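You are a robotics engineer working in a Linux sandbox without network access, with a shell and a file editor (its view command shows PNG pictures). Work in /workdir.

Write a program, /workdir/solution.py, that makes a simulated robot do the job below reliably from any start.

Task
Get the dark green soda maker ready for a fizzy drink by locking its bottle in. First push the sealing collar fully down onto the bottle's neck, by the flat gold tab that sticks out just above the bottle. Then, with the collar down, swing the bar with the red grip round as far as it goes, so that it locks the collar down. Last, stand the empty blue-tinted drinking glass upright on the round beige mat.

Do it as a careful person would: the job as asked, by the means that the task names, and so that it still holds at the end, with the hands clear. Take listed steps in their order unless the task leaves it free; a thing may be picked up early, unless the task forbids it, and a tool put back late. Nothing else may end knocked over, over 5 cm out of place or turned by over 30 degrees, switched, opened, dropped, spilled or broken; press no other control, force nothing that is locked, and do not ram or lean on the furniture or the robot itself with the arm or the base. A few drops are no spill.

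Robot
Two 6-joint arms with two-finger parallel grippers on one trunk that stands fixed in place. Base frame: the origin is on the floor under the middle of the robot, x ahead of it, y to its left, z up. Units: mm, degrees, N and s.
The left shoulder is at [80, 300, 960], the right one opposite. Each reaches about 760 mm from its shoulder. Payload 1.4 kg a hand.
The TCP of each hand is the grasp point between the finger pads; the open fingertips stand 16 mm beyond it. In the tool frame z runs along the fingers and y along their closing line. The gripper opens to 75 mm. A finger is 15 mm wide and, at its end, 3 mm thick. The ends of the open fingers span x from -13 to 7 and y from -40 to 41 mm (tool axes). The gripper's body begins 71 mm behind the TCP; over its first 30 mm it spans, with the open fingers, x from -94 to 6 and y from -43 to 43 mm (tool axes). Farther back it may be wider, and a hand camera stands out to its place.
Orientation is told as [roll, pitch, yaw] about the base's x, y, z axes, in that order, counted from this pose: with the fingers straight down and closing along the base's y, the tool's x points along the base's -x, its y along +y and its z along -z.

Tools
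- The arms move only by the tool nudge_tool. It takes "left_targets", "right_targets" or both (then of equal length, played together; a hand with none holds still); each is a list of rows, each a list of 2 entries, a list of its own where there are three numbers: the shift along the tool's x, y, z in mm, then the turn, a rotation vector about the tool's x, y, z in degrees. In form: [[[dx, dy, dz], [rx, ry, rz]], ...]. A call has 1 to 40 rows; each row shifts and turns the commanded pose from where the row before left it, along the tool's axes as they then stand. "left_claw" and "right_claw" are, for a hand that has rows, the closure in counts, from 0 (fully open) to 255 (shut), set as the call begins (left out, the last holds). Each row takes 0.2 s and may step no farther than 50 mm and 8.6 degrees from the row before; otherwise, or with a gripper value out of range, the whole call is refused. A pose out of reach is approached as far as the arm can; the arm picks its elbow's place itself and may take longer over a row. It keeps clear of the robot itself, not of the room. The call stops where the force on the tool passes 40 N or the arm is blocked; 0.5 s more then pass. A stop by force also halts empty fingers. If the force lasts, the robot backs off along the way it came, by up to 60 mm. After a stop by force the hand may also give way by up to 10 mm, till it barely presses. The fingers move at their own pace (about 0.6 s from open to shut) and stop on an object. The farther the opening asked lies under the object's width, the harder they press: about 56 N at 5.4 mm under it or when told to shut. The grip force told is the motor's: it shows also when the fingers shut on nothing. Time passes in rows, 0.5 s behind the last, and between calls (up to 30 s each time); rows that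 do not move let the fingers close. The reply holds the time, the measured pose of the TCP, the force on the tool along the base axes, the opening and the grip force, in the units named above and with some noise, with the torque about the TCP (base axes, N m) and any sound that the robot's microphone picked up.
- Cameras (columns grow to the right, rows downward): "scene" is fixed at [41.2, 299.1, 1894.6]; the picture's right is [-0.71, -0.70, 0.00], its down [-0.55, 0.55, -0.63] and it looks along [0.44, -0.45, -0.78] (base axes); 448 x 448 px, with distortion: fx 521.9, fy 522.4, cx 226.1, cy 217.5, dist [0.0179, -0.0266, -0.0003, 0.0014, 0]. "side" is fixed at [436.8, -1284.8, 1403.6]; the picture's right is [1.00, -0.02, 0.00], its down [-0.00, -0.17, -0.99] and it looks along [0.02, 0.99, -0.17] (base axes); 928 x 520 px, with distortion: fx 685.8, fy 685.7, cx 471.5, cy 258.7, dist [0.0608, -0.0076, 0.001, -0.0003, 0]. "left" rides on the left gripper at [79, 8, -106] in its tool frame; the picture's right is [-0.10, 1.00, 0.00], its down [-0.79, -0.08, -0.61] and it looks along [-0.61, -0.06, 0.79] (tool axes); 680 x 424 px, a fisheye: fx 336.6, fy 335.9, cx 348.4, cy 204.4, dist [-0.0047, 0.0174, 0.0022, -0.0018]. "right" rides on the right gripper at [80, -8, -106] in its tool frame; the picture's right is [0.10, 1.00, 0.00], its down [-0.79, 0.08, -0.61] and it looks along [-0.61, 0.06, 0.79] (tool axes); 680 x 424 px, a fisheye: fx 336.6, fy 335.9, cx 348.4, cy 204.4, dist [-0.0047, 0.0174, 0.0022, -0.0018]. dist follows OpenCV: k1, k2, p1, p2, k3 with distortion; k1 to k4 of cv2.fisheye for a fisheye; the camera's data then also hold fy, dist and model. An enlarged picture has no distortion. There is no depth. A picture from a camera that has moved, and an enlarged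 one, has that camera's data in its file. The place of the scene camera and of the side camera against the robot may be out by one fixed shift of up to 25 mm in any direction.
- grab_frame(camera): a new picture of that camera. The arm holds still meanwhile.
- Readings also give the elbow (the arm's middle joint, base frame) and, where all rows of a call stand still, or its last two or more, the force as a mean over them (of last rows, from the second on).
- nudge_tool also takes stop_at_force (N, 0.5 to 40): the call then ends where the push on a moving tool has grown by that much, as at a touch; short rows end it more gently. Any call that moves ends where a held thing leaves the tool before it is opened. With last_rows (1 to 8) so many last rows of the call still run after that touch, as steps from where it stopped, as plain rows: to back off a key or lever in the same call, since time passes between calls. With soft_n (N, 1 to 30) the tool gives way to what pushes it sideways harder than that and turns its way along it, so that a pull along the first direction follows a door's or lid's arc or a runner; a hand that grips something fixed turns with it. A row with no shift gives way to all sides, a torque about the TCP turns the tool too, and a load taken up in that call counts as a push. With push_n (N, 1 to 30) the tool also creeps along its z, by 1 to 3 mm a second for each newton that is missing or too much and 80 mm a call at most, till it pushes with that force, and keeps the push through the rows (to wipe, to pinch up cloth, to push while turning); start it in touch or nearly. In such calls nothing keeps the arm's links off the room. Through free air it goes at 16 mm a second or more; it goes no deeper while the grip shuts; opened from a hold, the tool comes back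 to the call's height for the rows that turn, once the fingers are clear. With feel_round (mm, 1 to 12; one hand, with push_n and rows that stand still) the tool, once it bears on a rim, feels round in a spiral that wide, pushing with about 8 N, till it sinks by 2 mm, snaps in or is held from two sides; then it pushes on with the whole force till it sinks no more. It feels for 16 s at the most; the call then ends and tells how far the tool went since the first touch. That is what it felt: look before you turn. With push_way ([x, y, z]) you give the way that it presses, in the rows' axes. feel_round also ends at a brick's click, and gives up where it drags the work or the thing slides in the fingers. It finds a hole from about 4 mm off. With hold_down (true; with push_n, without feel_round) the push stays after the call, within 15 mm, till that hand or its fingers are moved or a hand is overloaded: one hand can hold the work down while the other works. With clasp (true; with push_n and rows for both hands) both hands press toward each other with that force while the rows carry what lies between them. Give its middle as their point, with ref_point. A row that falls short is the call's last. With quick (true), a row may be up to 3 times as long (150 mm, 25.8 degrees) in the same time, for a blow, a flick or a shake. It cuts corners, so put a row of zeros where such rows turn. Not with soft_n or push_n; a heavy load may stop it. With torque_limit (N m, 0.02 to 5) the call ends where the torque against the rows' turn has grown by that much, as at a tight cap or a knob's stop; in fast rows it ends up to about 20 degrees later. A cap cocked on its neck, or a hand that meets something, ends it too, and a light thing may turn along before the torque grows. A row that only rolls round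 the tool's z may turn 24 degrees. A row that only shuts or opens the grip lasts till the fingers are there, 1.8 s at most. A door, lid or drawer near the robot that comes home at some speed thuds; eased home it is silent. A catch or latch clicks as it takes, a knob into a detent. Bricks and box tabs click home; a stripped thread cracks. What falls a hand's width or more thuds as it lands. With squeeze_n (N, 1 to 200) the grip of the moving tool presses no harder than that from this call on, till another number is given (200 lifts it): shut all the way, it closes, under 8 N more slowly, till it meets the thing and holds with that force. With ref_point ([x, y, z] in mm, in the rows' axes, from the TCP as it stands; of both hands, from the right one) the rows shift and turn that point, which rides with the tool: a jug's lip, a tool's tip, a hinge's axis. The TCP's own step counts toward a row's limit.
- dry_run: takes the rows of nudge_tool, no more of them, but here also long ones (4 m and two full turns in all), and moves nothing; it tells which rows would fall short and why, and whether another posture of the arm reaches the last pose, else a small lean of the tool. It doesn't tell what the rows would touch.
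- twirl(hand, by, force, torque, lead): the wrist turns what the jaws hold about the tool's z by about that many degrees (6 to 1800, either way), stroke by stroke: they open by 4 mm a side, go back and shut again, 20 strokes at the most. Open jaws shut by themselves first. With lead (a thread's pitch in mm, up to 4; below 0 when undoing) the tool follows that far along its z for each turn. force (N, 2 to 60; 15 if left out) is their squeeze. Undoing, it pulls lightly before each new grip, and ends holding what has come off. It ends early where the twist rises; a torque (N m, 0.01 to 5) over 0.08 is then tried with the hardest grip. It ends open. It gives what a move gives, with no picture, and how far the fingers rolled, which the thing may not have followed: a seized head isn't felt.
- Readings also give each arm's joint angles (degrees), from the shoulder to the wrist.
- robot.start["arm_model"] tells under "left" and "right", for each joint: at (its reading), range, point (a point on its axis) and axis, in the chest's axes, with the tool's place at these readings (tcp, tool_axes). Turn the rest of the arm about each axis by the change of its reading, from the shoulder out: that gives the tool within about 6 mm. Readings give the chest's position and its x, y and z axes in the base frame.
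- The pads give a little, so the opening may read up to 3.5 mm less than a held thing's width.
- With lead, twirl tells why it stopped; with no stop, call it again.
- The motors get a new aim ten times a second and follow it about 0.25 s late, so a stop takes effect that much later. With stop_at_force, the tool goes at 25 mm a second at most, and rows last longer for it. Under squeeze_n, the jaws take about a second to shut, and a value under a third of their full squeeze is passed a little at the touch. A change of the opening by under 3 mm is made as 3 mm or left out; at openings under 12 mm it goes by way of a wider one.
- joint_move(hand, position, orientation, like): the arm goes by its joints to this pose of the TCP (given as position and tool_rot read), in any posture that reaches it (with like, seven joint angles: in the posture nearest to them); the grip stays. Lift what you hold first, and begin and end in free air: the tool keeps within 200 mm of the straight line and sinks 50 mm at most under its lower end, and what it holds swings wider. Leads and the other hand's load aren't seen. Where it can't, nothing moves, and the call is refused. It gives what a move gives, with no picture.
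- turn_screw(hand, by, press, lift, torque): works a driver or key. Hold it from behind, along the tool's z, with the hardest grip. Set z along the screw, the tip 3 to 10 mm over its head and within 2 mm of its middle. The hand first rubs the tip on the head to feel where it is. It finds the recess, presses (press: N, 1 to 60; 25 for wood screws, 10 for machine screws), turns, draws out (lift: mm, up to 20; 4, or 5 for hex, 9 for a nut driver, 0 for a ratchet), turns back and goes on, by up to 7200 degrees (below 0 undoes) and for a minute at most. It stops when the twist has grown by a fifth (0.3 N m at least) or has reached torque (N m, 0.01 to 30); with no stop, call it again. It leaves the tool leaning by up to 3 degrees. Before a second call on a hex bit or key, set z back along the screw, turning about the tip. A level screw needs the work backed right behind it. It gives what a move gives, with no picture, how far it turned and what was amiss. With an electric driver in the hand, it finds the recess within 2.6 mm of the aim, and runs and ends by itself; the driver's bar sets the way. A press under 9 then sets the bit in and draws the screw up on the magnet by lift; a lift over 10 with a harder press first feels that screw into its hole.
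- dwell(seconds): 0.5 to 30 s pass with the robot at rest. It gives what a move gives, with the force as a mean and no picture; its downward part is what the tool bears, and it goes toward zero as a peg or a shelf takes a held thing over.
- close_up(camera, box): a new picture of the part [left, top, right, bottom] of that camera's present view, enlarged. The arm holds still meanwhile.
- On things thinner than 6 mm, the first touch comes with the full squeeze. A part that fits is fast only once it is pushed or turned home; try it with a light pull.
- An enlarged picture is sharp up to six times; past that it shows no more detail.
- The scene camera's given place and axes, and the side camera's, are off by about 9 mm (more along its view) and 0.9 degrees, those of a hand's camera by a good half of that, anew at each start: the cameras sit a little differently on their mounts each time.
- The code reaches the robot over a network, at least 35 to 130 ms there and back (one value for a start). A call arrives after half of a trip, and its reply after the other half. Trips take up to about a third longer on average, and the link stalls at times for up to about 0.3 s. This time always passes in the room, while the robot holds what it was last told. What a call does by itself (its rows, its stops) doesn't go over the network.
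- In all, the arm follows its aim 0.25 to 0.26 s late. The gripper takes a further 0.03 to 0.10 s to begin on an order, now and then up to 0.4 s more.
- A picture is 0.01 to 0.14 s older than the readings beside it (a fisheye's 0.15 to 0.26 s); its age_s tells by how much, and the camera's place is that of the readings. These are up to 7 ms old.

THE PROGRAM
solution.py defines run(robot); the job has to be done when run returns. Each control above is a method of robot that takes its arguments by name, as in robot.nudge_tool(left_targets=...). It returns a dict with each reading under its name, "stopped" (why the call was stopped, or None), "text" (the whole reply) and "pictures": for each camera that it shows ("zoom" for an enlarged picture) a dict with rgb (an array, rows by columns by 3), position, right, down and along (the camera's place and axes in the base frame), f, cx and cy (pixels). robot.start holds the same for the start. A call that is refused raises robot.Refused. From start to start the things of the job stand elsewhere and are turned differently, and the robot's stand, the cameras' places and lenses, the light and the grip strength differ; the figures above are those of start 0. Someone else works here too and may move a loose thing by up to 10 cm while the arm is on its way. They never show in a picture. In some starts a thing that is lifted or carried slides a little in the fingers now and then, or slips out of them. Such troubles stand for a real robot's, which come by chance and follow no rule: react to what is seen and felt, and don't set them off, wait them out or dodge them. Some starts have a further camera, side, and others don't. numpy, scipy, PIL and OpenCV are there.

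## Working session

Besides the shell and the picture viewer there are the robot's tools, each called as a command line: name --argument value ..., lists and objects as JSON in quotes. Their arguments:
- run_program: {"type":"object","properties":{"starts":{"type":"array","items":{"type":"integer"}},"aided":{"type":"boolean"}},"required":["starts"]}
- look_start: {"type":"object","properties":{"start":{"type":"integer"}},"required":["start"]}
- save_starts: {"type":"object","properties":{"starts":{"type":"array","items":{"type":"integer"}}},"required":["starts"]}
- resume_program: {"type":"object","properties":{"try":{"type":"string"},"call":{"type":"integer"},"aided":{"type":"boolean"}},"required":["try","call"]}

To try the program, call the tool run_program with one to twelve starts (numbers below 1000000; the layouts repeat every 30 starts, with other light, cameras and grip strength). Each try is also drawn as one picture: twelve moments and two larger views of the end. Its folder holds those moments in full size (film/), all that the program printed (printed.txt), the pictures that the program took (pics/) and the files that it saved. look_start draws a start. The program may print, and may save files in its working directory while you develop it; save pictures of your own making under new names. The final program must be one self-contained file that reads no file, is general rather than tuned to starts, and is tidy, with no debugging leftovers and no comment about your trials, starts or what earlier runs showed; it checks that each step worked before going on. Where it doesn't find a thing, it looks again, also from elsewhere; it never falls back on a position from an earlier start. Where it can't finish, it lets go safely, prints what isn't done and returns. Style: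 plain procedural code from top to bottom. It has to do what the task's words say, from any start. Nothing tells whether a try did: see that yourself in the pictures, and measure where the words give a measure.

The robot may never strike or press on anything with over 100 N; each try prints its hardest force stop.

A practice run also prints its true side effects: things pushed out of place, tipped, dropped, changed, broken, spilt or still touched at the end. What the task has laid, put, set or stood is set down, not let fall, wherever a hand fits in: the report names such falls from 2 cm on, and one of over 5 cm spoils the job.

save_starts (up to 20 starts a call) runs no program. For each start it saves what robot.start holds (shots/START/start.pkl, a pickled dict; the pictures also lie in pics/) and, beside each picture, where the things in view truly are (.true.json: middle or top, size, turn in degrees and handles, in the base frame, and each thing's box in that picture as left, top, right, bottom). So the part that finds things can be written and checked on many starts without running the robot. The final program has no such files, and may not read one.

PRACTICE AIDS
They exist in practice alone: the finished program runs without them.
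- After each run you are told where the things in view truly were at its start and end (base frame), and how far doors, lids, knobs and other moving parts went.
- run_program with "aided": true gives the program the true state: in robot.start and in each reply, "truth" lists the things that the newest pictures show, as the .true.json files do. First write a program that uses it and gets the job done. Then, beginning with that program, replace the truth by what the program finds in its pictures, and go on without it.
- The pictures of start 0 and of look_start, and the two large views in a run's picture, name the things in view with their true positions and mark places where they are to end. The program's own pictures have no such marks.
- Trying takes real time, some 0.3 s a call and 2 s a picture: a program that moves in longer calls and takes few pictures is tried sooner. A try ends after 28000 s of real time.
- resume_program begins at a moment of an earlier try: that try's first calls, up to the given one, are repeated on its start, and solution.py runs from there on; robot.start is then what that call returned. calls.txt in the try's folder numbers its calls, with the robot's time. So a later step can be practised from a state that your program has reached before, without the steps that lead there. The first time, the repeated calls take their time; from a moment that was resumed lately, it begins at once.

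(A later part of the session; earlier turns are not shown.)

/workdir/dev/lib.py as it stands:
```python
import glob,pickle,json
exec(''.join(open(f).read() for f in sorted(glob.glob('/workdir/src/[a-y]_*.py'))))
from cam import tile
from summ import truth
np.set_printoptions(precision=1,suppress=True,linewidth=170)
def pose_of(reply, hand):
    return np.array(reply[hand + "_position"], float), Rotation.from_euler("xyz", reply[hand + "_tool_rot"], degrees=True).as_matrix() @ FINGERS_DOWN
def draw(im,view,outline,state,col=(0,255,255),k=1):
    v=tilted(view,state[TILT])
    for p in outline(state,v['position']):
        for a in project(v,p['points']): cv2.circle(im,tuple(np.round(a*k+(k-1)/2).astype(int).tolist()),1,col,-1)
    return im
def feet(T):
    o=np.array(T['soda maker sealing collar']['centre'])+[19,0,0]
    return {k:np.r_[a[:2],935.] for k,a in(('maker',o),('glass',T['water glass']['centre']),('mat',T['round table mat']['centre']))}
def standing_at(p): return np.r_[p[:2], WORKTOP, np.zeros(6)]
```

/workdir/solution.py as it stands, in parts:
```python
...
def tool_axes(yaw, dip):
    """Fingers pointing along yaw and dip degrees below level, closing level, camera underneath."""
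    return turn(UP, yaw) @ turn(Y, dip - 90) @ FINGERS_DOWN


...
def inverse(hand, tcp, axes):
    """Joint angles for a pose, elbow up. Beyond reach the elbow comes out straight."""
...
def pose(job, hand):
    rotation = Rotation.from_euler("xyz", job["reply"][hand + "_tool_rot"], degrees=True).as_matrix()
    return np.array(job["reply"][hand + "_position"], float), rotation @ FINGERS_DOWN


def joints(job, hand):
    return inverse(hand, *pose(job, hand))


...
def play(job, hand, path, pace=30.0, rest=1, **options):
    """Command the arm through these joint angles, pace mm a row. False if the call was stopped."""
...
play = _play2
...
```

```bash
cd /workdir && cat src/z_debug.py; cat dev/lg.py; python3 dev/lg.py 021_start32 sight_glass | head -90
```

```text
# ---- development wrapper
import pickle as _pk, sys as _sys, traceback as _tb
np.set_printoptions(precision=1, suppress=True, linewidth=200)
_LOG = []; _OUT = []; _JOB = {}
def _p(*a): _OUT.append(' '.join(str(x) for x in a))
def _tr(job):
    T = {t['name']: t for t in job['reply'].get('truth', [])}
    g = T.get('water glass'); o = ''
    if 'soda maker sealing collar' in T and not _JOB.get('g'): o += ' col %s' % T['soda maker sealing collar']['now']
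    if 'soda maker lock bar' in T and not _JOB.get('g'): o += ' bar %s piv %s' % (T['soda maker lock bar']['now'], T['soda maker lock bar']['pivot'][:2])
    if 'soda maker' in T and not _JOB.get('g'): o += ' yaw %s' % (T['soda maker']['yaw'] + 90)
    if 'soda maker lock bar' in T and _JOB.get('g'): o += ' piv %s' % T['soda maker lock bar']['pivot'][:2]
    if g and _JOB.get('g'): o += ' G %s t%s z%s' % (np.array(g['centre'][:2]), g['tilt'], g['foot_top_z'][0])
    return o
def _who():
    return '/'.join(f.name for f in _tb.extract_stack()[:-2] if f.name in globals() and not f.name.startswith('_') and f.name != 'run')[-24:]
_play = play
def _play2(job, hand, path, *a, **k):
    r = _play(job, hand, path, *a, **k); o = job['reply']; _JOB['g'] = job['glass'] is not None
    extra = [l for l in o['text'].split('\n') if not l.startswith(('left_', 'right_', 'time_s', 'chest')) and 'joints allow' not in l]
    _p(' mv', o['time_s'], _who(), hand[0], pose(job, hand)[0], 'dq', job[hand]['command'] - joints(job, hand), 'F', np.round(o[hand + '_contact_force']).astype(int), 'w', opening(job, hand), _tr(job), extra or '')
    return r
play = _play2
_mv = make_view
def _mv2(picture, pivot, hidden=None):
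    v = _mv(picture, pivot, hidden); v['id'] = len(_LOG); _LOG.append(dict(pic=picture, pivot=pivot, hidden=hidden, fits=[])); return v
make_view = _mv2
_fit = fit
def _fit2(view, outline, state, mean, cov, reach=8.0):
    r = _fit(view, outline, state, mean, cov, reach)
    _LOG[view['id']]['fits'].append(dict(outline=outline.__name__, start=state, mean=mean, cov=cov, reach=reach, res=r, who=_who()))
    _p('FIT', view['id'], _who(), outline.__name__[:5], r['state'] if outline.__name__ != 'outline' else (r['state'] - mean)[:6], 'q %.2f' % r['quality'], ' '.join('%s %d/%d' % (k, 100 * r['matched'][k], 100 * r['shown'][k]) for k in r['shown']))
    return r
fit = _fit2
_run = run
def run(robot):
    try: _run(robot)
    except Exception: _p(_tb.format_exc()); print(_tb.format_exc()[-500:])
    finally:
        _pk.dump(_LOG, open('log.pkl', 'wb')); open('log.txt', 'w').write('\n'.join(_OUT) + '\n')
import sys,re,glob
# compact log: lg.py run from_regex [to_regex]
for r in sorted(glob.glob('runs/'+sys.argv[1]+'/log.txt')):
    on=False; print('==',r)
    for l in open(r):
        if re.search(sys.argv[2],l): on=True
        if on and len(sys.argv)>3 and re.search(sys.argv[3],l): break
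        if not on or ('locate' in l and 'maker' in l): continue
        l=re.sub(r'dq \[[^\]]*\] ','',l); l=re.sub(r'\s+',' ',l).replace('[ ','[').replace('. ',' ').replace(' col 8.0','').replace(' 0 0 0 ]',']'); l=re.sub(r' piv \[[^]]*\] G',' G',l)
        l=re.sub(r'^ mv ([\d.]+) \S*?(\w+(/\w+)?) ',r'\1 \2 ',l); l=re.sub(r'^FIT (\d+) \S+',r'FIT\1',l); l=re.sub(r' button.*','',l)
        print(l[:200])
== runs/021_start32/log.txt
135.0 sight_glass/travel l [369.7 300.8 1097.9] F [-1 1 1] w 75.0 G [504 315.] t0 z935.0 
FIT30 glass [511.1 305.4 942.6 0.9 4.5 -5] q 0.90 rim 100/100 bottom 100/100 walls 58/100 
137.7 take_glass/travel l [430.6 305.6 1011.6] F [1 0 1] w 75.0 G [504 315.] t0 z935.0 
FIT31 glass [506.4 312.8 950.6 1 4.7 -3.1] q 0.76 rim 70/100 bottom 100/100 walls 45/79 
139.3 take_glass/slide l [457.3 311.1 1019.1] F [-4 -1 -2] w 75.0 G [504 315.] t0 z935.0 
FIT32 glass [505.8 314.2 950.7 0.9 4.5 -2.8] q 0.84 rim 75/95 bottom 100/100 walls 58/75 
140.3 take_glass/slide l [466.1 312.7 1018 ] F [-3 0 -2] w 75.0 G [504 315.] t0 z935.0 
142.7 take_glass/slide l [504 313.8 1017.6] F [-3 0 -1] w 75.0 G [504 315.] t0 z935.0 
144.8 take_glass/grip l [504.2 314.7 1018.3] F [-3 -1 -1] w 69.2 G [504 314.] t0 z935.0 
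146.8 move_glass/slide l [496.3 313.5 1040.3] F [4 -1 -4] w 69.2 G [496 314.] t1 z955.0 
147.7 slide/settle l [494.8 314.3 1045.3] F [1 -1 -6] w 69.2 G [494 314.] t0 z960.0 
FIT33 glass [496.1 314.1 978.2 0.9 3.9 -2.7] q 0.87 rim 33/37 bottom 100/100 walls 33/54 
150.0 bring_to_goal/carry l [455.2 196 1048.1] F [5 -1 0] w 69.2 G [456 201.] t0 z963.0 
FIT34 glass [456.4 196.1 981.4 2.8 4.1 -2.7] q 0.87 rim 31/37 bottom 100/100 walls 33/50 
152.0 set_down/slide l [455.5 195.4 1029.7] F [0 0 0] w 69.2 G [457 201.] t1 z945.0 
153.6 set_down/slide l [450.9 196.8 1018.7] F [-1 0 -2] w 69.2 G [451 202.] t1 z935.0 
154.7 set_down/slide l [452.7 196.2 1018.5] F [0 0 3] w 69.2 G [453 202.] t1 z935.0 
155.8 set_down/slide l [456.7 195.3 1018.2] F [0 0 4] w 69.2 G [457 201.] t1 z935.0 
156.8 set_down/let_go l [457 195.9 1019.2] F [0 -1 0] w 69.2 G [457 201.] t1 z935.0 
158.2 let_go/grip l [457 195.9 1019.2] F [0 -1 0] w 75.0 G [457 201.] t0 z935.0 
160.9 back_out/slide l [390.6 211.6 1066.9] F [2 0 2] w 75.0 G [457 201.] t0 z935.0 
163.5 draw_in/travel l [287.2 339 1137.2] F [0 -1 -5] w 75.0 G [457 201.] t0 z935.0 
167.7 view_maker/travel r [476.6 110.8 1219.2] F [-9 -8 -9] w 75.0 G [457 201.] t0 z935.0 
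FIT35 maker [627 207.4 952.7 -2.8 1.2 -1.7 -0.7 6.3 39.1] q 0.93 head 82/87 tab 88/100 grip 100/100
FIT35 maker [627.7 208.6 952.8 -3.2 1.1 -1.5 -0.7 6.8 38.9] q 0.91 head 80/87 tab 88/100 grip 100/100
170.3 sight_glass/travel r [387.9 103.6 1096.8] F [-4 -5 -4] w 75.0 G [457 201.] t0 z935.0 
FIT36 glass [456.7 213.7 941.7 -3.8 0.1 -1.7] q 0.99 rim 100/100 bottom 100/100 walls 95/100 
173.6 take_glass/travel r [410.9 147.8 1002.6] F [4 5 1] w 75.0 G [457 201.] t0 z935.0 
FIT37 glass [451.5 210.7 948.5 -4 0.6 -1] q 0.82 rim 77/100 bottom 83/100 walls 91/100 
175.3 take_glass/slide r [424.5 168.5 1018.3] F [-3 -5 -3] w 75.0 G [457 201.] t0 z935.0 
176.2 slide/settle r [422.1 171.9 1017.2] F [-3 -5 -1] w 75.0 G [457 201.] t0 z935.0 
FIT38 glass [450.6 210.4 948.7 -3.8 0.4 -0.8] q 0.91 rim 83/100 bottom 100/100 walls 95/100 
177.2 take_glass/slide r [428.6 176.6 1018.9] F [-4 -6 -2] w 75.0 G [457 201.] t0 z935.0 
178.2 slide/settle r [427.8 179.2 1016.5] F [-5 -4 -3] w 75.0 G [457 201.] t0 z935.0 
180.3 take_glass/slide r [451 206.9 1021.6] F [-5 -8 -2] w 75.0 G [458 203.] t0 z935.0 
181.3 slide/settle r [451.4 209.2 1016.2] F [-4 -6 -3] w 75.0 G [458 203.] t0 z935.0 
183.4 take_glass/grip r [450.7 209.9 1016.3] F [-5 -6 0] w 69.8 G [459 203.] t0 z935.0 
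185.8 move_glass/slide r [447.1 201.1 1029.8] F [-1 0 -5] w 69.8 G [453 196.] t1 z945.0 
186.8 slide/settle r [446.1 202 1051.8] F [5 6 1] w 69.8 G [453 196.] t1 z968.0 
187.7 slide/settle r [445.1 201.3 1046.3] F [5 6 2] w 69.8 G [452 195.] t1 z962.0 
FIT39 glass [447.2 203.6 979.3 -4 -0.1 -0.9] q 0.92 rim 35/39 bottom 91/91 walls 41/50 
189.2 bring_to_goal/carry r [461.2 207.5 1049.8] F [-7 -7 -7] w 69.8 G [466 202.] t1 z966.0 
FIT40 glass [463.1 209.7 982.7 -4.3 0.4 -0.9] q 0.96 rim 37/39 bottom 95/95 walls 45/50 
191.0 set_down/slide r [462.8 208.8 1018.9] F [5 8 1] w 69.8 G [468 204.] t1 z935.0 
192.7 set_down/slide r [462.1 207.4 1017.4] F [-2 -1 -2] w 69.8 G [467 203.] t0 z935.0 
193.7 set_down/let_go r [462.2 207.5 1017.4] F [5 6 3] w 69.8 G [467 203.] t0 z935.0 
195.0 let_go/grip r [461.9 207.3 1015.3] F [4 6 2] w 75.0 G [467 203.] t0 z935.0 
197.8 back_out/slide r [419.7 146.9 1050.3] F [4 5 2] w 75.0 G [467 203.] t0 z935.0 
202.1 draw_in/travel r [287.8 -342.3 1140.1] F [1 0 3] w 75.0 G [467 203.] t0 z935.0 
204.5 view_maker/travel l [455.2 228.8 1217.3] F [1 0 2] w 75.0 G [467 203.] t0 z935.0 
FIT41 maker [621.4 195.1 949.2 3.5 5 -1.9 -0.7 5 39.9] q 0.92 head 77/100 tab 100/100 grip 100/100
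FIT41 maker [623.1 194 949.6 3.3 5 -2.1 -0.7 5.5 39.9] q 0.92 head 77/100 tab 100/100 grip 100/100
206.9 sight_glass/travel l [333.1 229.2 1095.9] F [2 -1 3] w 75.0 G [467 203.] t0 z935.0 
FIT42 glass [471 192.8 943.4 2 4.1 -3] q 0.92 rim 100/100 bottom 100/100 walls 66/100 
209.6 take_glass/travel l [392.9 214.8 1013 ] F [1 0 2] w 75.0 G [467 203.] t0 z935.0 
FIT43 glass [467.6 195.3 951.1 2.5 4.1 -2.7] q 0.76 rim 60/100 bottom 100/100 walls 83/100 
211.2 take_glass/slide l [417.1 209.1 1015.6] F [-3 0 0] w 75.0 G [467 203.] t0 z935.0 
212.1 slide/settle l [421.6 208 1019.8] F [-2 1 -1] w 75.0 G [467 203.] t0 z935.0 
FIT44 glass [466.7 194.5 951.3 2.3 3.9 -2.9] q 0.83 rim 70/100 bottom 100/100 walls 87/95 
213.2 take_glass/slide l [426.3 206.8 1016.7] F [-2 2 -2] w 75.0 G [467 203.] t0 z935.0 
214.1 slide/settle l [432 203.9 1022.3] F [0 2 1] w 75.0 G [467 203.] t0 z935.0 
215.1 slide/settle l [431.9 203.6 1022.4] F [0 1 0] w 75.0 G [467 203.] t0 z935.0 
216.0 slide/settle l [430.1 202.5 1019.2] F [-1 1 0] w 75.0 G [467 203.] t0 z935.0 
218.4 take_glass/slide l [462.9 195.7 1017.3] F [-4 0 -2] w 75.0 G [467 203.] t0 z935.0 
220.5 take_glass/grip l [464.7 194.9 1018.9] F [-4 1 1] w 67.6 G [467 202.] t1 z934.0 
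222.5 move_glass/slide l [456.4 197 1041.3] F [-2 0 -5] w 67.6 G [458 204.] t2 z956.0 
FIT45 glass [458.7 197.6 974 1.5 3.5 -2.9] q 0.91 rim 33/39 bottom 100/100 walls 50/58 
223.5 bring_to_goal/carry l [457.2 197.2 1043.3] F [5 -1 0] w 67.6 G [459 204.] t1 z957.0 
FIT46 glass [459.6 197.7 976.2 1.6 3.7 -2.9] q 0.89 rim 33/37 bottom 100/100 walls 41/58 
225.3 set_down/slide l [458 198 1026.9] F [1 0 0] w 67.6 G [460 203.] t1 z941.0 
226.9 set_down/slide l [453.5 197.7 1019.5] F [-2 1 -3] w 67.6 G [455 204.] t2 z935.0 
228.0 set_down/slide l [455.4 197.5 1018.7] F [1 1 2] w 67.6 G [457 204.] t1 z935.0 
229.2 set_down/slide l [458.4 196.9 1018.7] F [1 0 5] w 67.6 G [460 203.] t1 z934.0 
230.1 set_down/let_go l [458.5 196.7 1019.3] F [1 1 0] w 67.6 G [460 203.] t1 z934.0 
231.3 let_go/grip l [458.4 196.7 1019.4] F [1 0 1] w 75.0 G [461 204.] t0 z935.0 
234.1 back_out/slide l [392 212.5 1068.4] F [2 1 2] w 75.0 G [461 204.] t0 z935.0 
236.6 draw_in/travel l [287.4 339.6 1137.3] F [0 0 -1] w 75.0 G [461 204.] t0 z935.0 
240.8 view_maker/travel r [483.1 114 1221.3] F [-5 -5 -4] w 75.0 G [461 204.] t0 z935.0 
FIT47 maker [623.7 201.5 949.1 -3.8 1.1 -2.5 -0.6 7.4 39.8] q 0.98 head 91/91 tab 96/100 grip 100/100
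FIT47 maker [624.3 202.8 949.2 -4.1 1 -2.3 -0.6 7.7 39.7] q 0.97 head 91/91 tab 92/100 grip 100/100
243.6 sight_glass/travel r [380.4 99.3 1098.4] F [-4 -5 -4] w 75.0 G [461 204.] t0 z935.0 
FIT48 glass [460.5 216.3 942.2 -4 0.2 -1.4] q 0.99 rim 100/100 bottom 100/100 walls 95/100 
246.8 take_glass/travel r [413.2 150.9 1002.9] F [4 4 1] w 75.0 G [461 204.] t0 z935.0 
FIT49 glass [457.6 211.3 948.6 -4.2 0.6 -1.5] q 0.89 rim 85/100 bottom 91/100 walls 91/100 
248.5 take_glass/slide r [427.7 170 1018.2] F [-4 -5 -3] w 75.0 G [461 204.] t0 z935.0 
249.5 slide/settle r [429 173.6 1018.2] F [-4 -4 -1] w 75.0 G [461 204.] t0 z935.0 
FIT50 glass [454.9 211.9 948.3 -4 0.4 -1] q 0.91 rim 87/100 bottom 100/100 walls 75/83 
250.5 take_glass/slide r [431.9 176.7 1017.6] F [-3 -4 -1] w 75.0 G [461 204.] t0 z935.0 
251.5 slide/settle r [433 182 1016.9] F [-4 -6 -2] w 75.0 G [461 204.] t0 z935.0 Traceback (most recent call last):
  File "/workdir/dev/lg.py", line 11, in <module>
    print(l[:200])
    ~~~~~^^^^^^^^^
BrokenPipeError: [Errno 32] Broken pipe
```

```bash
cd /workdir && grep -n "mat_o" runs/021_start32/log.txt | head; ls runs/021_start32; cat runs/021_start32/printed.txt; ls runs | grep "start2$\|start32$"; grep -n "mat_o" runs/016_start2/log.txt | head -5
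```

```text
139:FIT 23 find/search_fixed/locate mat_o [486.5 -37.  937.6   0.    0.   -0.    0.    0.    0. ] q 0.47 mat 44/94
140:FIT 24 find/search_fixed/locate mat_o [801.8 153.5 935.6   0.    0.    0.    0.    0.    0. ] q 0.70 mat 31/45
calls.txt
film
film.png
log.pkl
log.txt
pics
printed.txt
solution.py
Not done: stand the glass on the mat (the glass could not be brought to the mat).
014_start2
015_start2
016_start2
017_start2
021_start32
106:FIT 19 find/search_fixed/locate mat_o [488.8 -36.9 936.1   0.    0.    0.    0.    0.    0. ] q 1.00 mat 100/100
149:FIT 39 find/search_fixed/locate mat_o [488.8 -36.9 936.    0.    0.   -0.    0.    0.    0. ] q 1.00 mat 100/100
221:FIT 63 t/sight_mat/sight/locate mat_o [495.4 -38.1 949.2   5.7   3.9  -3.1   0.    0.    0. ] q 0.81 mat 40/43
241:FIT 68 find/search_fixed/locate mat_o [490.  -37.1 935.7   0.    0.    0.    0.    0.    0. ] q 1.00 mat 83/83
```

```bash
cd /workdir && cat src/c_vision.py; cat dev/show.py
```

```text
# ---------------------------------------------------------------- pictures

def project(view, points):
    c = (points - view["position"]) @ np.array([view["right"], view["down"], view["along"]]).T
    x, y, z = np.moveaxis(c.astype(np.float32), -1, 0)
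    k = [float(value) for value in view.get("dist", np.zeros(5))]
    if view.get("model") == "fisheye":
        r = np.hypot(x, y) + 1e-6
        angle = np.arctan2(r, z)
        a2 = np.minimum(angle * angle, 2)
        scale = angle * (1 + a2 * (k[0] + a2 * (k[1] + a2 * (k[2] + a2 * k[3])))) / r
        x, y = x * scale, y * scale
    else:
        x, y = x / np.maximum(z, 1), y / np.maximum(z, 1)
        r2 = np.minimum(x * x + y * y, 1)
        scale = 1 + r2 * (k[0] + r2 * (k[1] + r2 * k[4]))
        x, y = x * scale, y * scale
    return np.stack([view["cx"] + view["f"] * x, view["cy"] + view.get("fy", view["f"]) * y], -1)


def sample(view, layer, points):
    """A layer's values where a two-dimensional array of points is seen; NaN where it is hidden."""
    pixels = np.clip(project(view, points), -9, 9999).astype(np.float32)
    return cv2.remap(view[layer], pixels, None, cv2.INTER_LINEAR, borderValue=(np.nan,) * 3)


def make_view(picture, pivot, hidden=None):
    """A picture with one layer for each colour that is looked for. Tilt errors turn it about pivot."""
    view = dict(picture, pivot=pivot)
    view["smooth"] = cv2.GaussianBlur(picture["rgb"].astype(np.float32), (0, 0), 0.7)
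    red, green, blue = np.moveaxis(cv2.GaussianBlur(view["smooth"], (0, 0), 0.6) + 4, -1, 0)
    warm, yellow = np.log(red / green), np.log(green / blue)
    woody = (yellow > 0.2) & (warm > 0.08) & (green > 25)
    golden = (np.minimum(red, green) - blue) / np.sqrt(green + 20) / 2
    layers = {"green": ramp(yellow - warm, 0.1, 0.4) * ramp(warm, 0.2, 0.05) * ramp(yellow, 0.0, 0.15),
              "red": ramp(warm - 0.5 * yellow, 0.45, 0.8) * ramp(red, 20, 36),
              "gold": np.maximum(golden, -0.2) * ramp(warm - yellow, 0.12, -0.02),
              "beige": np.where(woody, -warm / 0.11, np.nan),
              "tinted": ramp(warm, 0.35, -0.25),
              "pale": np.log(view["smooth"][..., 2] + 25) / 0.6,
              "dark": -np.log(view["smooth"][..., 0] + 40) / 0.4}
    for name, layer in layers.items():
        view[name] = (layer if hidden is None else np.where(hidden, np.nan, layer)).astype(np.float32)
    return view


def tilted(view, tilt):
    rotation = turn(tilt)
    axes = {name: rotation @ view[name] for name in ("right", "down", "along")}
    return dict(view, position=view["pivot"] + rotation @ (view["position"] - view["pivot"]), **axes)


def own_hand_mask(picture, tcp, axes, width):
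    """Pixels of a hand's camera that show the hand itself."""
    finger = np.vstack([FINGER_CONTOUR, [[-85, 0, -55], [8, 0, -72], [8, 28, -72], [-85, 28, -72]]]) + width / 2 * Y
    body = np.array([[x, y, -68] for x in (-90, 11) for y in (-45, -20, 0, 20, 45)])
    mask = np.zeros(picture["rgb"].shape[:2], np.uint8)
    for cloud in (finger, finger * [1, -1, 1], body):
        pixels = project(picture, tcp + cloud @ axes.T)
        cv2.fillConvexPoly(mask, cv2.convexHull(np.round(pixels).astype(np.int32)), 1)
    return cv2.dilate(mask, np.ones((3, 3), np.uint8)) > 0


def balls_mask(picture, centres, radii):
    mask = np.zeros(picture["rgb"].shape[:2], np.uint8)
    depths = (centres - picture["position"]) @ picture["along"]
    for (u, v), depth, radius in zip(project(picture, centres), depths, radii):
        if depth > 100:
            cv2.circle(mask, (int(u), int(v)), int(picture["f"] * radius / depth), 1, -1)
    return mask > 0


# ---------------------------------------------------------------- outlines
# An outline is a list of edges: what a thing shows to an eye, as points with outward directions.

def edge(name, layer, points, tangents, outward, eye, weight=1.0, ridge=False, blur=0.0):
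    """The layer is high inside the edge, or, for a ridge, along it. Blur is the edge's half-width."""
    across = unit(np.cross(tangents, points - eye))
    across *= np.where((across * outward).sum(-1) < 0, -1, 1)[:, None]
    return {"name": name, "layer": layer, "points": points, "across": across, "weight": weight,
            "ridge": ridge, "blur": blur, "moves": np.zeros((len(points), 3, 3))}


def ring(name, layer, centre, radius, count, eye, **more):
    spokes = heading(np.arange(count) * 360 / count)
    return edge(name, layer, centre + radius * spokes, np.cross(UP, spokes), spokes, eye, **more)


def mat_outline(state, eye):
    return [ring("mat", "beige", state[FOOT] + 0.6 * MAT_HEIGHT * UP, MAT_RADIUS, 72, eye, blur=2.5)]


def glass_outline(state, eye):
    foot = state[FOOT]
    spread = np.degrees(np.arccos(min(GLASS_RADIUS / (length((eye - foot)[:2]) + 1e-6), 1)))
    spokes = np.repeat(heading(bearing(eye - foot) + np.array([spread, -spread])), 12, 0)
    walls = GLASS_HEIGHT * UP + (GLASS_RADIUS - GLASS_FOOT_RADIUS) * spokes
    points = foot + GLASS_FOOT_RADIUS * spokes + np.tile(np.linspace(0.15, 0.92, 12), 2)[:, None] * walls
    return [ring("rim", "pale", foot + GLASS_HEIGHT * UP, GLASS_RADIUS, 48, eye, weight=2.0, ridge=True, blur=2.0),
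            ring("bottom", "pale", foot + 1.5 * UP, GLASS_FOOT_RADIUS, 24, eye, weight=0.5, ridge=True, blur=2.5),
            edge("walls", "tinted", points, walls, spokes, eye, blur=3.5)]


def silhouette(cloud, eye, count):
    """Points round the contour of a convex cloud, its short sides well covered, and the direction at each."""
    ahead = unit(cloud.mean(0) - eye)
    side = unit(np.cross(ahead, UP + 0.1 * X))
    rays = cloud - eye
    flat = np.stack([rays @ side, rays @ np.cross(ahead, side)], 1) / (rays @ ahead)[:, None]
    hull = cv2.convexHull((1000 * flat).astype(np.float32), returnPoints=False)[:, 0]
    hull = np.append(hull, hull[0])
    run_up = np.r_[0, np.cumsum(length(np.diff(flat[hull], axis=0) / np.ptp(flat, axis=0) ** 0.7))]
    at = np.interp((np.arange(count) + 0.5) / count * run_up[-1], run_up, np.arange(len(hull)))
    first, second = cloud[hull[at.astype(int)]], cloud[hull[at.astype(int) + 1]]
    return first + (at % 1)[:, None] * (second - first), second - first


def maker_outline(state, eye):
    heights = np.linspace(-0.995, 0.995, 200)
    ball = heading(137.508 * np.arange(200)) * np.sqrt(1 - heights ** 2)[:, None] + np.outer(heights, UP)
    parts, edges = maker_parts(state), []
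    for name, layer, count, weight in (("head", "green", 70, 2.0), ("tab", "gold", 40, 1.0), ("grip", "red", 24, 1.0),
                                       ("button", "gold", 20, 0.5), ("foot", "green", 40, 0.7)):
        low, high, rounding = parts[name]
        cloud = on_maker(state, np.where(ball > 0, high - rounding, low + rounding) + rounding * ball)
        points, tangents = silhouette(cloud, eye, count)
        sight_lines = points[:, None] + unit(eye - points)[:, None] * np.arange(0, 200, 7.0)[:, None]
        shown = maker_distance(state, sight_lines).min(1) > -0.9
        back, _, height = ((points - state[FOOT]) @ turn(UP, state[YAW])).T
        if name == "head":  # its underside, and its flanks seen from the front, mirror and show no green
            grazing = unit(points - eye) @ heading(state[YAW]) > 0.93
            shown &= (height > low[2] + 5) & ~(grazing & (back > -15))
        if name == "tab":  # its root mirrors the collar
            shown &= back < -28
        if shown.any():
            points = points[shown]
            part = edge(name, layer, points, tangents[shown], points - cloud.mean(0), eye, weight * shown.mean())
            part["moves"][:, 0] = np.radians(np.cross(UP, points - state[FOOT]))
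            part["moves"][:, 1] = -UP * (name == "tab")
            part["moves"][:, 2] = np.radians(np.cross(points - on_maker(state, BAR_PIVOT), UP)) * (name == "grip")
            edges.append(part)
    return edges


def finger_outline(tcp, axes, width, eye):
    counts = (6, 6, 5, 3, 8, 8, 6)
    points = np.vstack([np.linspace(a, b, n + 2)[1:-1] for a, b, n in zip(FINGER_CONTOUR, FINGER_CONTOUR[1:], counts)])
    tangents = np.repeat(np.diff(FINGER_CONTOUR, axis=0), counts, 0)
    edges = []
    for side in (1, -1):
        placed = tcp + ((points + width / 2 * Y) * [1, side, 1]) @ axes.T
        along = (tangents * [1, side, 1]) @ axes.T
        edges.append(edge(side, "dark", placed, along, side * np.cross(along, placed - eye), eye))
    return edges


# ---------------------------------------------------------------- finding outlines in pictures

def contrast(view, part, points, across, gap):
    """How much the picture looks like this edge at these points, from -1 to 1."""
    inner, outer = (sample(view, part["layer"], points + sign * gap * across) for sign in (-1, 1))
    if part["ridge"]:
        flanks = 0.7 * np.maximum(inner, outer) + 0.3 * np.minimum(inner, outer)
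        return np.clip(sample(view, part["layer"], points) - flanks, 0, 1)
    return np.clip(inner - outer, -1, 1)


def scan(view, outline, state, shifts, step):
    """The best match among shifted copies of an outline, as (score, state)."""
    view = tilted(view, state[TILT])
    pixel = length(state[FOOT] - view["position"]) / view["f"]
    scores, weights = np.zeros(len(shifts)), 1e-6
    for part in outline(state, view["position"]):
        gap = part["blur"] + max(0.7 * step, 1.5 * pixel)
        for first in range(0, len(shifts), 10000):
            batch = slice(first, first + 10000)
            match = contrast(view, part, part["points"][::2] + shifts[batch, None], part["across"][::2], gap)
            scores[batch] += part["weight"] * np.nan_to_num(match).mean(1)
        weights += part["weight"]
    return scores.max() / weights, state + np.r_[shifts[scores.argmax()], np.zeros(6)]


def grid(spans, steps):
    lines = [step * np.arange(-(span // step), span // step + 1) for span, step in zip(spans, steps)]
    return np.stack(np.meshgrid(*lines), -1).reshape(-1, 3)


def edge_offsets(view, part, reach):
    """For each point of an edge: pixels to the best match across it, its contrast, and a pixel's size."""
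    pixel = np.maximum(length(part["points"] - view["position"]) / view["f"], 0.35 * part["blur"])
    across = (part["across"] * pixel[:, None])[:, None]
    offsets = np.linspace(-reach, reach, 41)
    points = part["points"][:, None] + offsets[:, None] * across
    strength = contrast(view, part, points, across, (2.5 + part["blur"] / pixel)[:, None, None])
    if part["ridge"]:
        core = 0.5 * part["blur"] * part["across"][:, None]
        sharp = np.exp(sum(sample(view, part["layer"], points + sign * core) for sign in (-1, 1)))
    else:
        sharp = length(sample(view, "smooth", points + 0.7 * across) - sample(view, "smooth", points - 0.7 * across))
        sharp = np.sqrt(sharp + 2)
    best = np.nan_to_num(strength * sharp * (1 - 0.3 * (offsets / reach) ** 2)).argmax(1)
    found = np.nan_to_num(strength[np.arange(len(best)), best])
    return offsets[best], np.where(np.isnan(strength[:, 20]), np.nan, found), pixel


def fit(view, outline, state, mean, covariance, reach=8.0):
    """Pull an outline onto the picture's edges, weighed against what was known before."""
    known = np.linalg.inv(covariance)
    for reach in np.geomspace(max(reach, 4), 3, 7):
        seen = tilted(view, state[TILT])
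        rows, offsets, strengths, shown, matched = [], [], [], {}, {}
        for part in outline(state, seen["position"]):
            offset, strength, pixel = edge_offsets(seen, part, reach)
            across = part["across"]
            swing = np.radians(np.cross(across, part["points"] - view["pivot"]))
            rows.append(np.hstack([across, swing, np.einsum("nij,nj->ni", part["moves"], across)]) / pixel[:, None])
            offsets.append(offset)
            strengths.append(strength)
            shown[part["name"]] = np.isfinite(strength).mean()
            matched[part["name"]] = ((strength > 0.3) & (np.abs(offset) < 2)).mean()
        rows, offsets, strengths = np.vstack(rows), np.concatenate(offsets), np.concatenate(strengths)
        change = np.zeros(9)
        for tolerance in (reach, reach / 2, reach / 3):
            weights = 0.25 * ramp(np.nan_to_num(strengths), 0.15, 0.5) / (1 + ((offsets - rows @ change) / tolerance) ** 2)
            information = known + rows.T @ (weights[:, None] * rows)
            change = np.linalg.solve(information, known @ (mean - state) + rows.T @ (weights * offsets))
        state = state + change
    hits = ((strengths > 0.3) & (np.abs(offsets) < 2)).sum()
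    return {"state": state, "covariance": np.linalg.inv(information), "shown": shown, "matched": matched,
            "quality": hits / max(np.isfinite(strengths).sum(), 0.42 * len(strengths))}


def spread(place, height, tilt, yaw=0.01, collar=0.01, bar=0.01):
    return np.diag(np.square([place, place, height, tilt, tilt, tilt, yaw, collar, bar]))


def on_worktop(state):
    """A state without the errors of height and tilt that belong to one camera."""
    return np.r_[state[:2], WORKTOP, ZERO, state[YAW:]]


def sweep(view, outline, step, template):
    """The likeliest places of a thing on the whole worktop, best first."""
    shifts, found = grid((60, 60, 0), (step, step, 1)), []
    height, width = view["rgb"].shape[:2]
    for centre in grid((240, 720, 0), (120, 120, 1)) + [600, 0, WORKTOP]:
        u, v = project(view, centre + 50 * UP)
        if -40 < u < width + 40 and -40 < v < height + 40:
            found.append(scan(view, outline, np.r_[centre, template[3:]], shifts, step))
    best = []
    for score, state in sorted(found, key=lambda item: -item[0]):
        if score > 0.1 and all(length(state[FOOT] - other[FOOT]) > 30 for other in best):
            best.append(state)
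    return best[:3]


THINGS = {"soda maker": (maker_outline, 8.0), "glass": (glass_outline, 3.0), "mat": (mat_outline, 5.0)}


def convincing(thing, found):
    """Whether enough of the thing's outline was matched to believe it."""
    quality, shown, matched = found["quality"], found["shown"], found["matched"]
    if thing != "glass":
        return quality > (0.6 if thing == "mat" else 0.55)
    by_rim = quality > 0.6 and matched["rim"] > max(0.4, 0.55 * shown["rim"])
    by_bottom = quality > 0.64 and matched["bottom"] > 0.5
    without_rim = matched["bottom"] > max(0.75, 1.26 - matched["walls"])
    return matched["walls"] > 0.3 * shown["walls"] and (by_rim or by_bottom or without_rim)


def locate(view, thing, belief, span):
    """The thing within span of where it is believed to be, or None."""
    outline, step = THINGS[thing]
    mean = belief["state"]
    step = min(step, span / 3)
    facing = turn(UP, bearing(mean[FOOT] - view["position"]))
    shifts = grid((span, span, min(span, 36)), (2 * step, step, step)) @ facing.T
    start = scan(view, outline, mean, shifts, step)[1]
    reach = 1.5 * step * view["f"] / length(mean[FOOT] - view["position"])
    found = fit(view, outline, start, mean, belief["covariance"], reach)
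    return found if convincing(thing, found) else None


import sys; sys.path.insert(0,'/workdir/dev')
from lib import *
# usage: show.py out cols run:id ...
ims=[]
for a in sys.argv[3:]:
    r,i=a.split(':'); L=pickle.load(open(glob.glob(f'runs/{r}/log.pkl')[0],'rb')); l=L[int(i)]
    v=make_view(l['pic'],l['pivot'],l['hidden']); im=(255*(l['pic']['rgb']/255.)**0.7).astype(np.uint8).copy()
    k=float(sys.argv[2]); im=cv2.resize(im,None,fx=k,fy=k,interpolation=cv2.INTER_CUBIC)
    for f in {f['outline']:f for f in l['fits']}.values():
        if f['outline']!='outline': draw(im,v,globals()[f['outline']],f['res']['state'],k=k)
    if k>1: im=im[:424,int(340*k)-340:int(340*k)+340]
    s=424*min(k,1)/im.shape[0]; im=cv2.resize(im,None,fx=s,fy=s); W=int(680*min(k,1)); c=np.zeros((im.shape[0],W,3),np.uint8); c[:,:min(W,im.shape[1])]=im[:,:W]
    cv2.putText(c,a,(5,c.shape[0]-8),0,0.5,(255,255,0),1); ims.append(c)
n=int(sys.argv[1]); ims+=[ims[0]*0]*(-len(ims)%n)
cv2.imwrite('pics/m.png',np.vstack([np.hstack(ims[i:i+n]) for i in range(0,len(ims),n)])[...,::-1])
```

```bash
cd /workdir && rm -f pics/m.png; python3 dev/show.py 2 1 021_start32:22 021_start32:23 021_start32:24 016_start2:19
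```

```text
(no output)
```

View /workdir/pics/m.png

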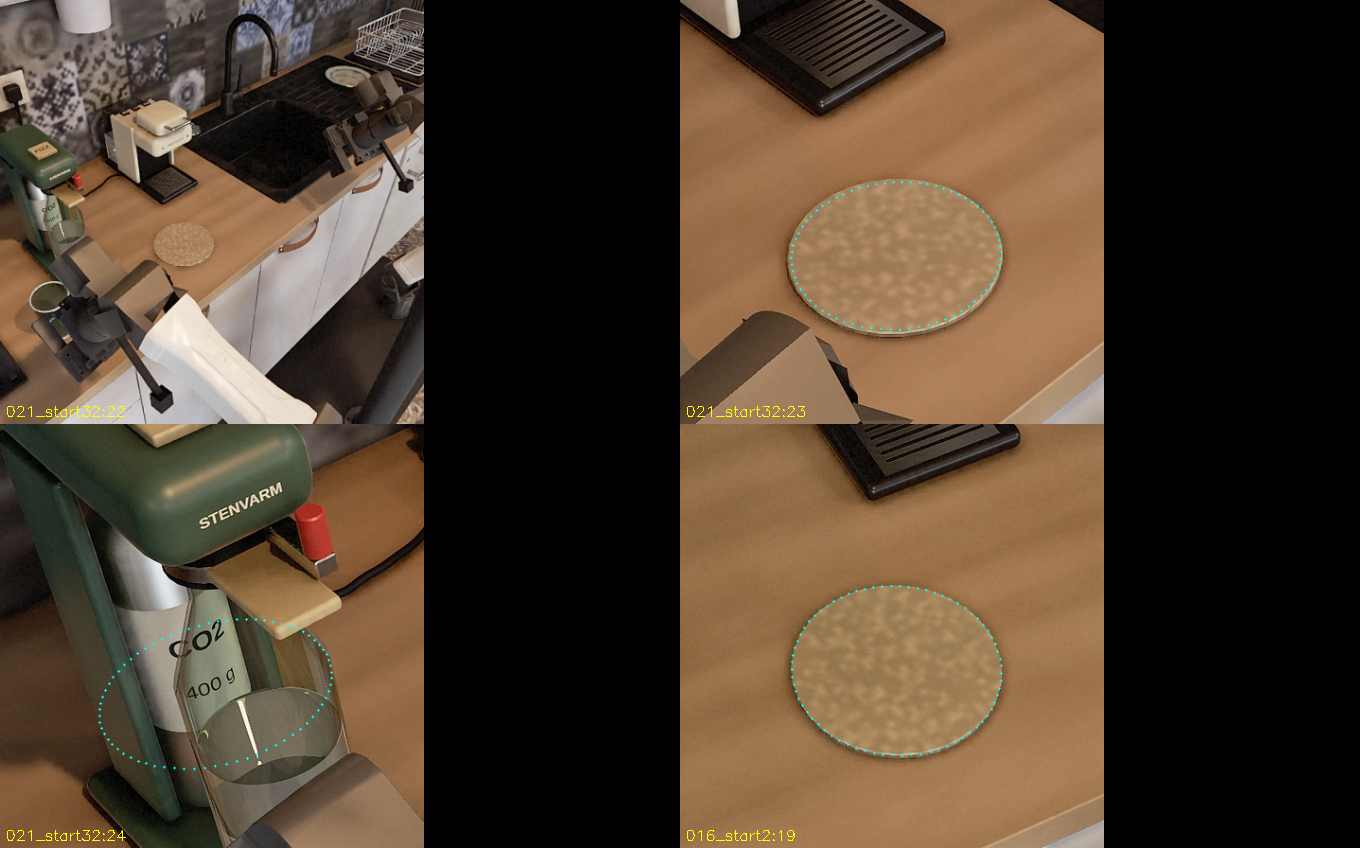

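```bash
cd /workdir && python3 dev/lg.py 021_start67 'find/search' | head -40
```

```text
== runs/021_start67/log.txt
FIT20 mat_o [571.7 -335.2 935.2 -0 0 0] q 1.00 mat 100/100 
FIT22 glass [704.1 25.3 934 0 -0 -0] q 0.82 rim 100/100 bottom 83/100 walls 45/100 
103.0 view_maker/travel l [515.5 -80.1 1211.5] F [-5 5 -5] w 75.0 G [712 23.] t0 z935.0 
FIT23 maker [669.3 -156 955.1 2.6 2.9 0.3 0.2 6.9 39.7] q 0.97 head 82/82 tab 100/100 grip 100/100
FIT23 maker [671 -159.1 957.2 2.1 2.7 -0.1 0.3 7.5 39.7] q 1.00 head 82/82 tab 100/100 grip 100/100
105.6 sight_glass/travel l [584.3 59.5 1094.8] F [-6 2 -3] w 75.0 G [712 23.] t0 z935.0 
FIT24 glass [717.7 15.7 948.3 1.2 3.9 -0.6] q 0.99 rim 97/100 bottom 100/100 walls 100/100 
108.9 take_glass/travel l [639.1 38.2 1045.6] F [4 -2 0] w 75.0 G [722 0.] t87 z928.0 
FIT25 glass [706.7 1.4 959.7 2.2 5.2 -5] q 0.16 rim 18/100 bottom 8/100 walls 16/100 
110.8 back_out/slide l [602.4 49.1 1040.8] F [6 -2 1] w 75.0 G [724 7.] t87 z922.0 
113.9 sight_glass/travel l [594.8 61.7 1090.3] F [-6 3 -5] w 75.0 G [725 11.] t88 z920.0 
FIT26 glass [711.5 7.1 931.3 0.5 0.3 0.3] q 0.21 rim 22/100 bottom 8/75 walls 25/100 
FIT26 glass [713.6 5.3 935.2 0.7 -1.3 -0.6] q 0.19 rim 16/100 bottom 8/75 walls 29/100 
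115.8 sight_glass/travel l [543.9 82.1 1124.7] F [4 -3 3] w 75.0 G [725 11.] t88 z920.0 
FIT27 glass [702.9 13 936.3 -0.2 1 0.5] q 0.31 rim 29/100 bottom 12/100 walls 54/100 
FIT27 glass [694.7 12.4 935.2 -0 2 -0.5] q 0.33 rim 33/100 bottom 20/100 walls 45/100 
119.5 draw_in/travel l [288.9 336.1 1139.3] F [1 -2 -1] w 75.0 G [725 11.] t88 z920.0 
FIT28 maker [671.4 -159.1 936.1 0 0 -0 0.4 7.5 39.7] q 0.90 head 92/100 tab 91/100 grip 100/100
FIT28 maker [506.9 -209.2 934.7 0 -0 -0 1.1 7.5 39.7] q 0.23 head 52/100 tab 0/100 grip 0/100
FIT28 maker [386.6 -210.9 935 0 -0 0 0.6 7.5 39.7] q 0.16 head 22/100 tab 37/100 grip 0/100
FIT29 maker [671.8 -157.5 932.9 0 -0 -0 -1.2 7.5 39.7] q 0.87 head 64/100 tab 96/100 grip 100/100
FIT29 maker [509.4 -413.2 933.8 0 -0 -0 -10.8 7.5 39.7] q 0.26 head 23/100 tab 82/100 grip 0/100
FIT29 maker [589.8 -413.4 933.3 0 -0 -0 -10.4 7.5 39.7] q 0.18 head 6/100 tab 79/100 grip 0/100
FIT30 mat_o [573.9 -346.4 935.2 -0 0 0] q 1.00 mat 100/100 
FIT31 glass [706.3 -22.4 934.9 0 -0 0] q 0.23 rim 27/100 bottom 25/100 walls 12/100 
FIT33 glass [705.3 -23.5 934.9 -0 -0 0] q 0.25 rim 31/100 bottom 16/100 walls 20/100 
FIT34 glass [675.2 -6.8 935.2 -0 0 0] q 0.24 rim 25/100 bottom 4/100 walls 41/100 
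FIT35 glass [685.1 -2.4 934.4 0 -0 -0] q 0.23 rim 33/100 bottom 0/100 walls 25/100 
FIT37 glass [817.6 -122.3 935.1 -0 0 0] q 0.26 rim 8/100 bottom 0/100 walls 87/100 
FIT38 glass [880.1 -18.5 935.8 -0 0 0] q 0.24 rim 8/100 bottom 0/100 walls 79/100 
124.1 search_by_hand/travel l [230.8 254.1 1144 ] F [0 0 -2] w 75.0 G [725 11.] t88 z920.0 
FIT39 glass [678.2 20.7 935.3 0.6 3.7 -0.5] q 0.30 rim 18/100 bottom 25/100 walls 58/100 
FIT39 glass [518.5 113 934.4 2 3.6 -0.5] q 0.31 rim 39/100 bottom 29/100 walls 16/100 
FIT39 glass [480.4 -781.3 936.7 0.5 3.7 -0.4] q 0.59 rim 97/100 bottom 20/100 walls 20/100 
FIT39 glass [478 92.2 934 1.4 5.9 -0.4] q 0.21 rim 27/85 bottom 8/100 walls 12/79 
FIT39 glass [641 35.7 933.4 0.6 5.6 -0.5] q 0.33 rim 18/100 bottom 25/100 walls 70/100 
FIT39 glass [449.8 -690.6 936.8 0.9 5.4 -0.5] q 0.58 rim 93/100 bottom 33/100 walls 12/100 
FIT39 glass [709.4 4 932.8 0.3 1.5 -0.6] q 0.32 rim 33/100 bottom 20/100 walls 41/100 
FIT39 glass [536.8 63.3 937.4 -1.4 3.1 -0.2] q 0.32 rim 33/100 bottom 45/100 walls 16/100 Exception ignored on flushing sys.stdout:
BrokenPipeError: [Errno 32] Broken pipe
```

```bash
cd /workdir && rm -f pics/m.png; python3 dev/show.py 2 1 021_start67:22 021_start67:24 021_start67:25 021_start67:26; grep -n "10[5-9]\.[0-9]" runs/021_start67/calls.txt | cut -c1-1500; grep -n " mv 10[5-9]" runs/021_start67/log.txt
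```

```text
75:75 105.6 s nudge_tool
76:76 105.7 s grab_frame
77:77 108.9 s nudge_tool
78:78 109.0 s grab_frame
123: mv 105.6 glass/sight_glass/travel l [ 584.3   59.5 1094.8] dq [ 0.7  1.3 -2.7  1.9  0.3 -0.1] F [-6  2 -3] w 75.0  piv [718.0, -172.0] G [712.  23.] t0 z935.0 
125: mv 108.9 _glass/take_glass/travel l [ 639.1   38.2 1045.6] dq [ 0.8 -1.2 -0.6 -0.   0.5  0.1] F [ 4 -2  0] w 75.0  piv [718.0, -172.0] G [722.   0.] t87 z928.0 
```

View /workdir/pics/m.png

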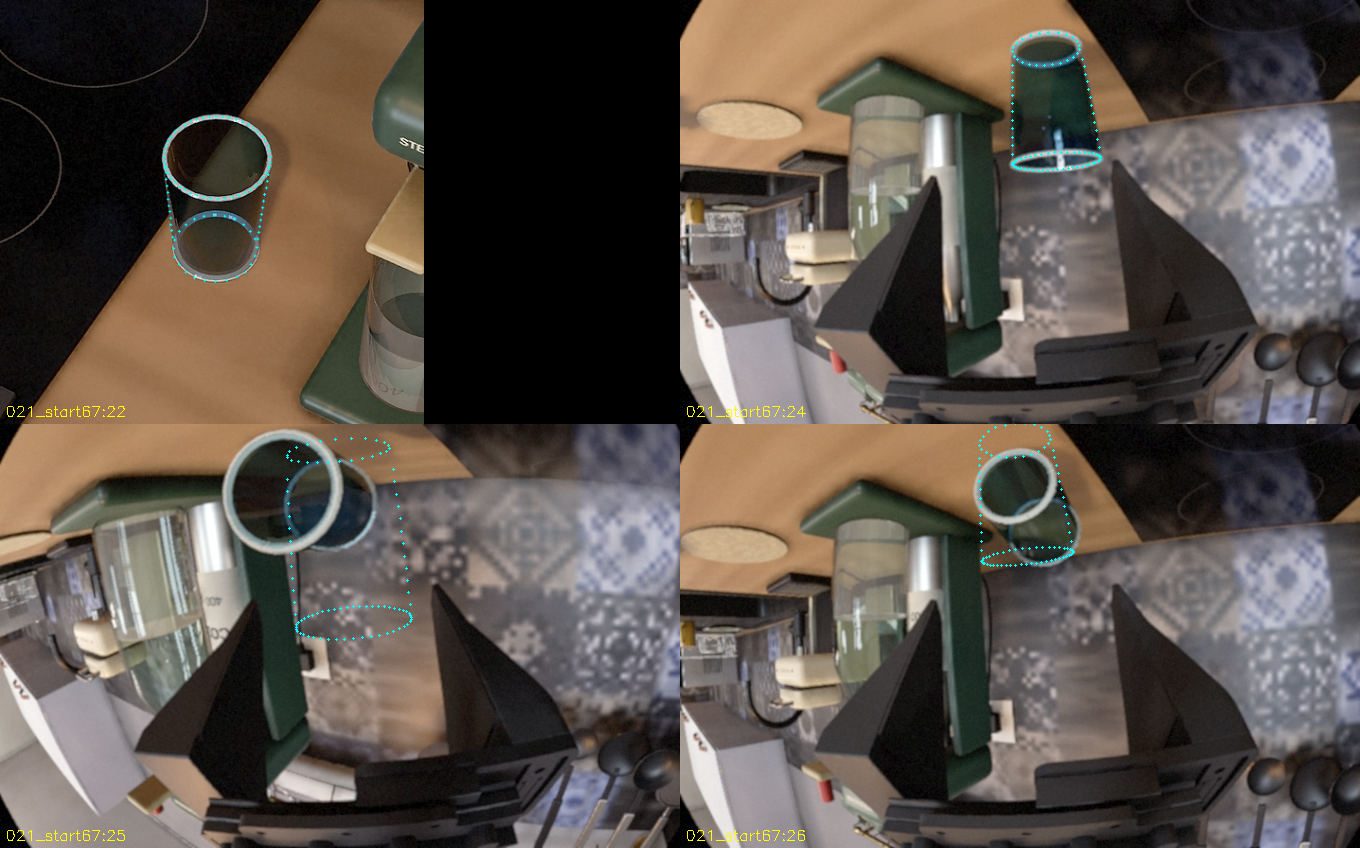

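```bash
cd /workdir && cat build.sh && cp solution.py /tmp/solution_keep.py && cat src/[a-h]_*.py > solution.py && cat >> solution.py <<'EOF'

np.set_printoptions(precision=1, suppress=True, linewidth=200)
def run(robot):
    job = {"robot": robot, "reply": robot.start}
    job["left"] = {"command": joints(job, "left") + [0.7, 1.3, -2.7, 1.9, 0.3, -0.1], "anchored": True}
    def tr():
        r = robot.grab_frame(camera="left")
        g = [t for t in r["truth"] if t["name"] == "water glass"]
        print(r["time_s"], pose(job, "left")[0], [(t["centre"], t["tilt"]) for t in g], job["reply"].get("heard"))
    tr()
    q0 = job["left"]["command"]
    q1 = inverse("left", np.array([639.1, 38.2, 1050.]), tool_axes(-23, 18))
    for s in np.linspace(0, 1, 7)[1:]:
        play(job, "left", [q0 + s * (q1 - q0)], rest=0)
        tr()
    for _ in range(3):
        play(job, "left", [])
        tr()
EOF
```

```text
#!/bin/sh
cd /workdir
if [ "$1" = final ]; then cat src/[a-y]_*.py > solution.py; else cat src/[a-z]_*.py > solution.py; fi
python3 -m py_compile solution.py && wc -l solution.py
```

resume_program --try "021_start67" --call 76 --aided true

```text
start 67: the program crashed; ended at 106 s after 1 calls; force stops 0; side effects: none; picture: runs/022_start67/film.png
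truly, at the start (base frame, mm): soda maker sealing collar middle [661.0, -150.0, 1187.0], slid to 0.3 (shut 0.0, open 8.0); soda maker lock bar middle [674.0, -209.0, 1194.0], turned to 0.0 degrees (shut 0.0, open 40.0); water glass middle [712.0, 23.0, 988.0], turned -150.0 degrees; round table mat middle [578.0, -335.0, 937.0], turned -58.0 degrees; front ring minus button middle [523.0, 327.0, 941.0], slid to -0.0 (shut 0.0, open 2.0); front ring plus button middle [523.0, 267.0, 941.0], slid to -0.0 (shut 0.0, open 2.0); front ring switch middle [522.0, 359.0, 944.0], turned to -8.0 degrees (shut -8.0, open 8.0); back ring minus button middle [523.0, 177.0, 941.0], slid to -0.0 (shut 0.0, open 2.0); back ring plus button middle [523.0, 117.0, 941.0], slid to -0.0 (shut 0.0, open 2.0); back ring switch middle [522.0, 85.0, 944.0], turned to -8.0 degrees (shut -8.0, open 8.0); cutlery drawer middle [583.0, 190.0, 756.0], slid to 0.0 (shut 0.0, open 377.0); soda bottle middle [680.0, -150.0, 1062.0], turned -90.0 degrees; pan cupboard door middle [438.0, -330.0, 493.0], turned to 0.0 degrees (shut 0.0, open 90.0); tea towel drawer middle [599.0, 190.0, 560.0], slid to 0.0 (shut 0.0, open 377.0)
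truly, at the end (base frame, mm): soda maker sealing collar middle [661.0, -150.0, 1179.0], slid to 8.0 (shut 0.0, open 8.0); soda maker lock bar middle [660.0, -172.0, 1194.0], turned to 40.0 degrees (shut 0.0, open 40.0); water glass middle [712.0, 23.0, 988.0], turned -150.0 degrees; round table mat middle [578.0, -335.0, 937.0], turned -58.0 degrees; back ring switch middle [522.0, 85.0, 944.0], turned to -8.0 degrees (shut -8.0, open 8.0); back ring plus button middle [523.0, 117.0, 941.0], slid to -0.0 (shut 0.0, open 2.0); back ring minus button middle [523.0, 177.0, 941.0], slid to -0.0 (shut 0.0, open 2.0); soda bottle middle [680.0, -150.0, 1062.0], turned -90.0 degrees; front ring plus button middle [523.0, 267.0, 941.0], slid to -0.0 (shut 0.0, open 2.0); soda maker middle [722.0, -150.0, 1092.0], turned -90.0 degrees; soda maker gas button middle [690.0, -150.0, 1253.0], slid to -0.0 (shut 0.0, open 2.0); front ring minus button middle [523.0, 327.0, 941.0], slid to -0.0 (shut 0.0, open 2.0); front ring switch middle [522.0, 359.0, 944.0], turned to -8.0 degrees (shut -8.0, open 8.0); cutlery drawer middle [583.0, 190.0, 756.0], slid to 0.0 (shut 0.0, open 377.0)
truly, parts that move: soda maker sealing collar slides from 0 (shut) to 8 (open) mm: 0.3 at the start, 0.3 to 8 on the way, 8 at the end; soda maker lock bar turns from 0 (shut) to 40 (open) degrees: 0 at the start, 0 to 40 on the way, 40 at the end; front ring minus button slides from 0 (shut) to 2 (open) mm: -0 at the start, -0 to -0 on the way, -0 at the end; front ring plus button slides from 0 (shut) to 2 (open) mm: -0 at the start, -0 to -0 on the way, -0 at the end; front ring switch turns from -8 (shut) to 8 (open) degrees: -8 at the start, -8 to -8 on the way, -8 at the end; back ring minus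 button slides from 0 (shut) to 2 (open) mm: -0 at the start, -0 to -0 on the way, -0 at the end; back ring plus button slides from 0 (shut) to 2 (open) mm: -0 at the start, -0 to -0 on the way, -0 at the end; back ring switch turns from -8 (shut) to 8 (open) degrees: -8 at the start, -8 to -8 on the way, -8 at the end
Traceback (most recent call last):
  File "solution.py", line 1233, in run
    tr()
    ~~^^
  File "solution.py", line 1232, in tr
    print(r["time_s"], pose(job, "left")[0], [(t["centre"], t["tilt"]) for t in g], job["reply"].get("heard"))
          ~^^^^^^^^^^
KeyError: 'time_s'
```

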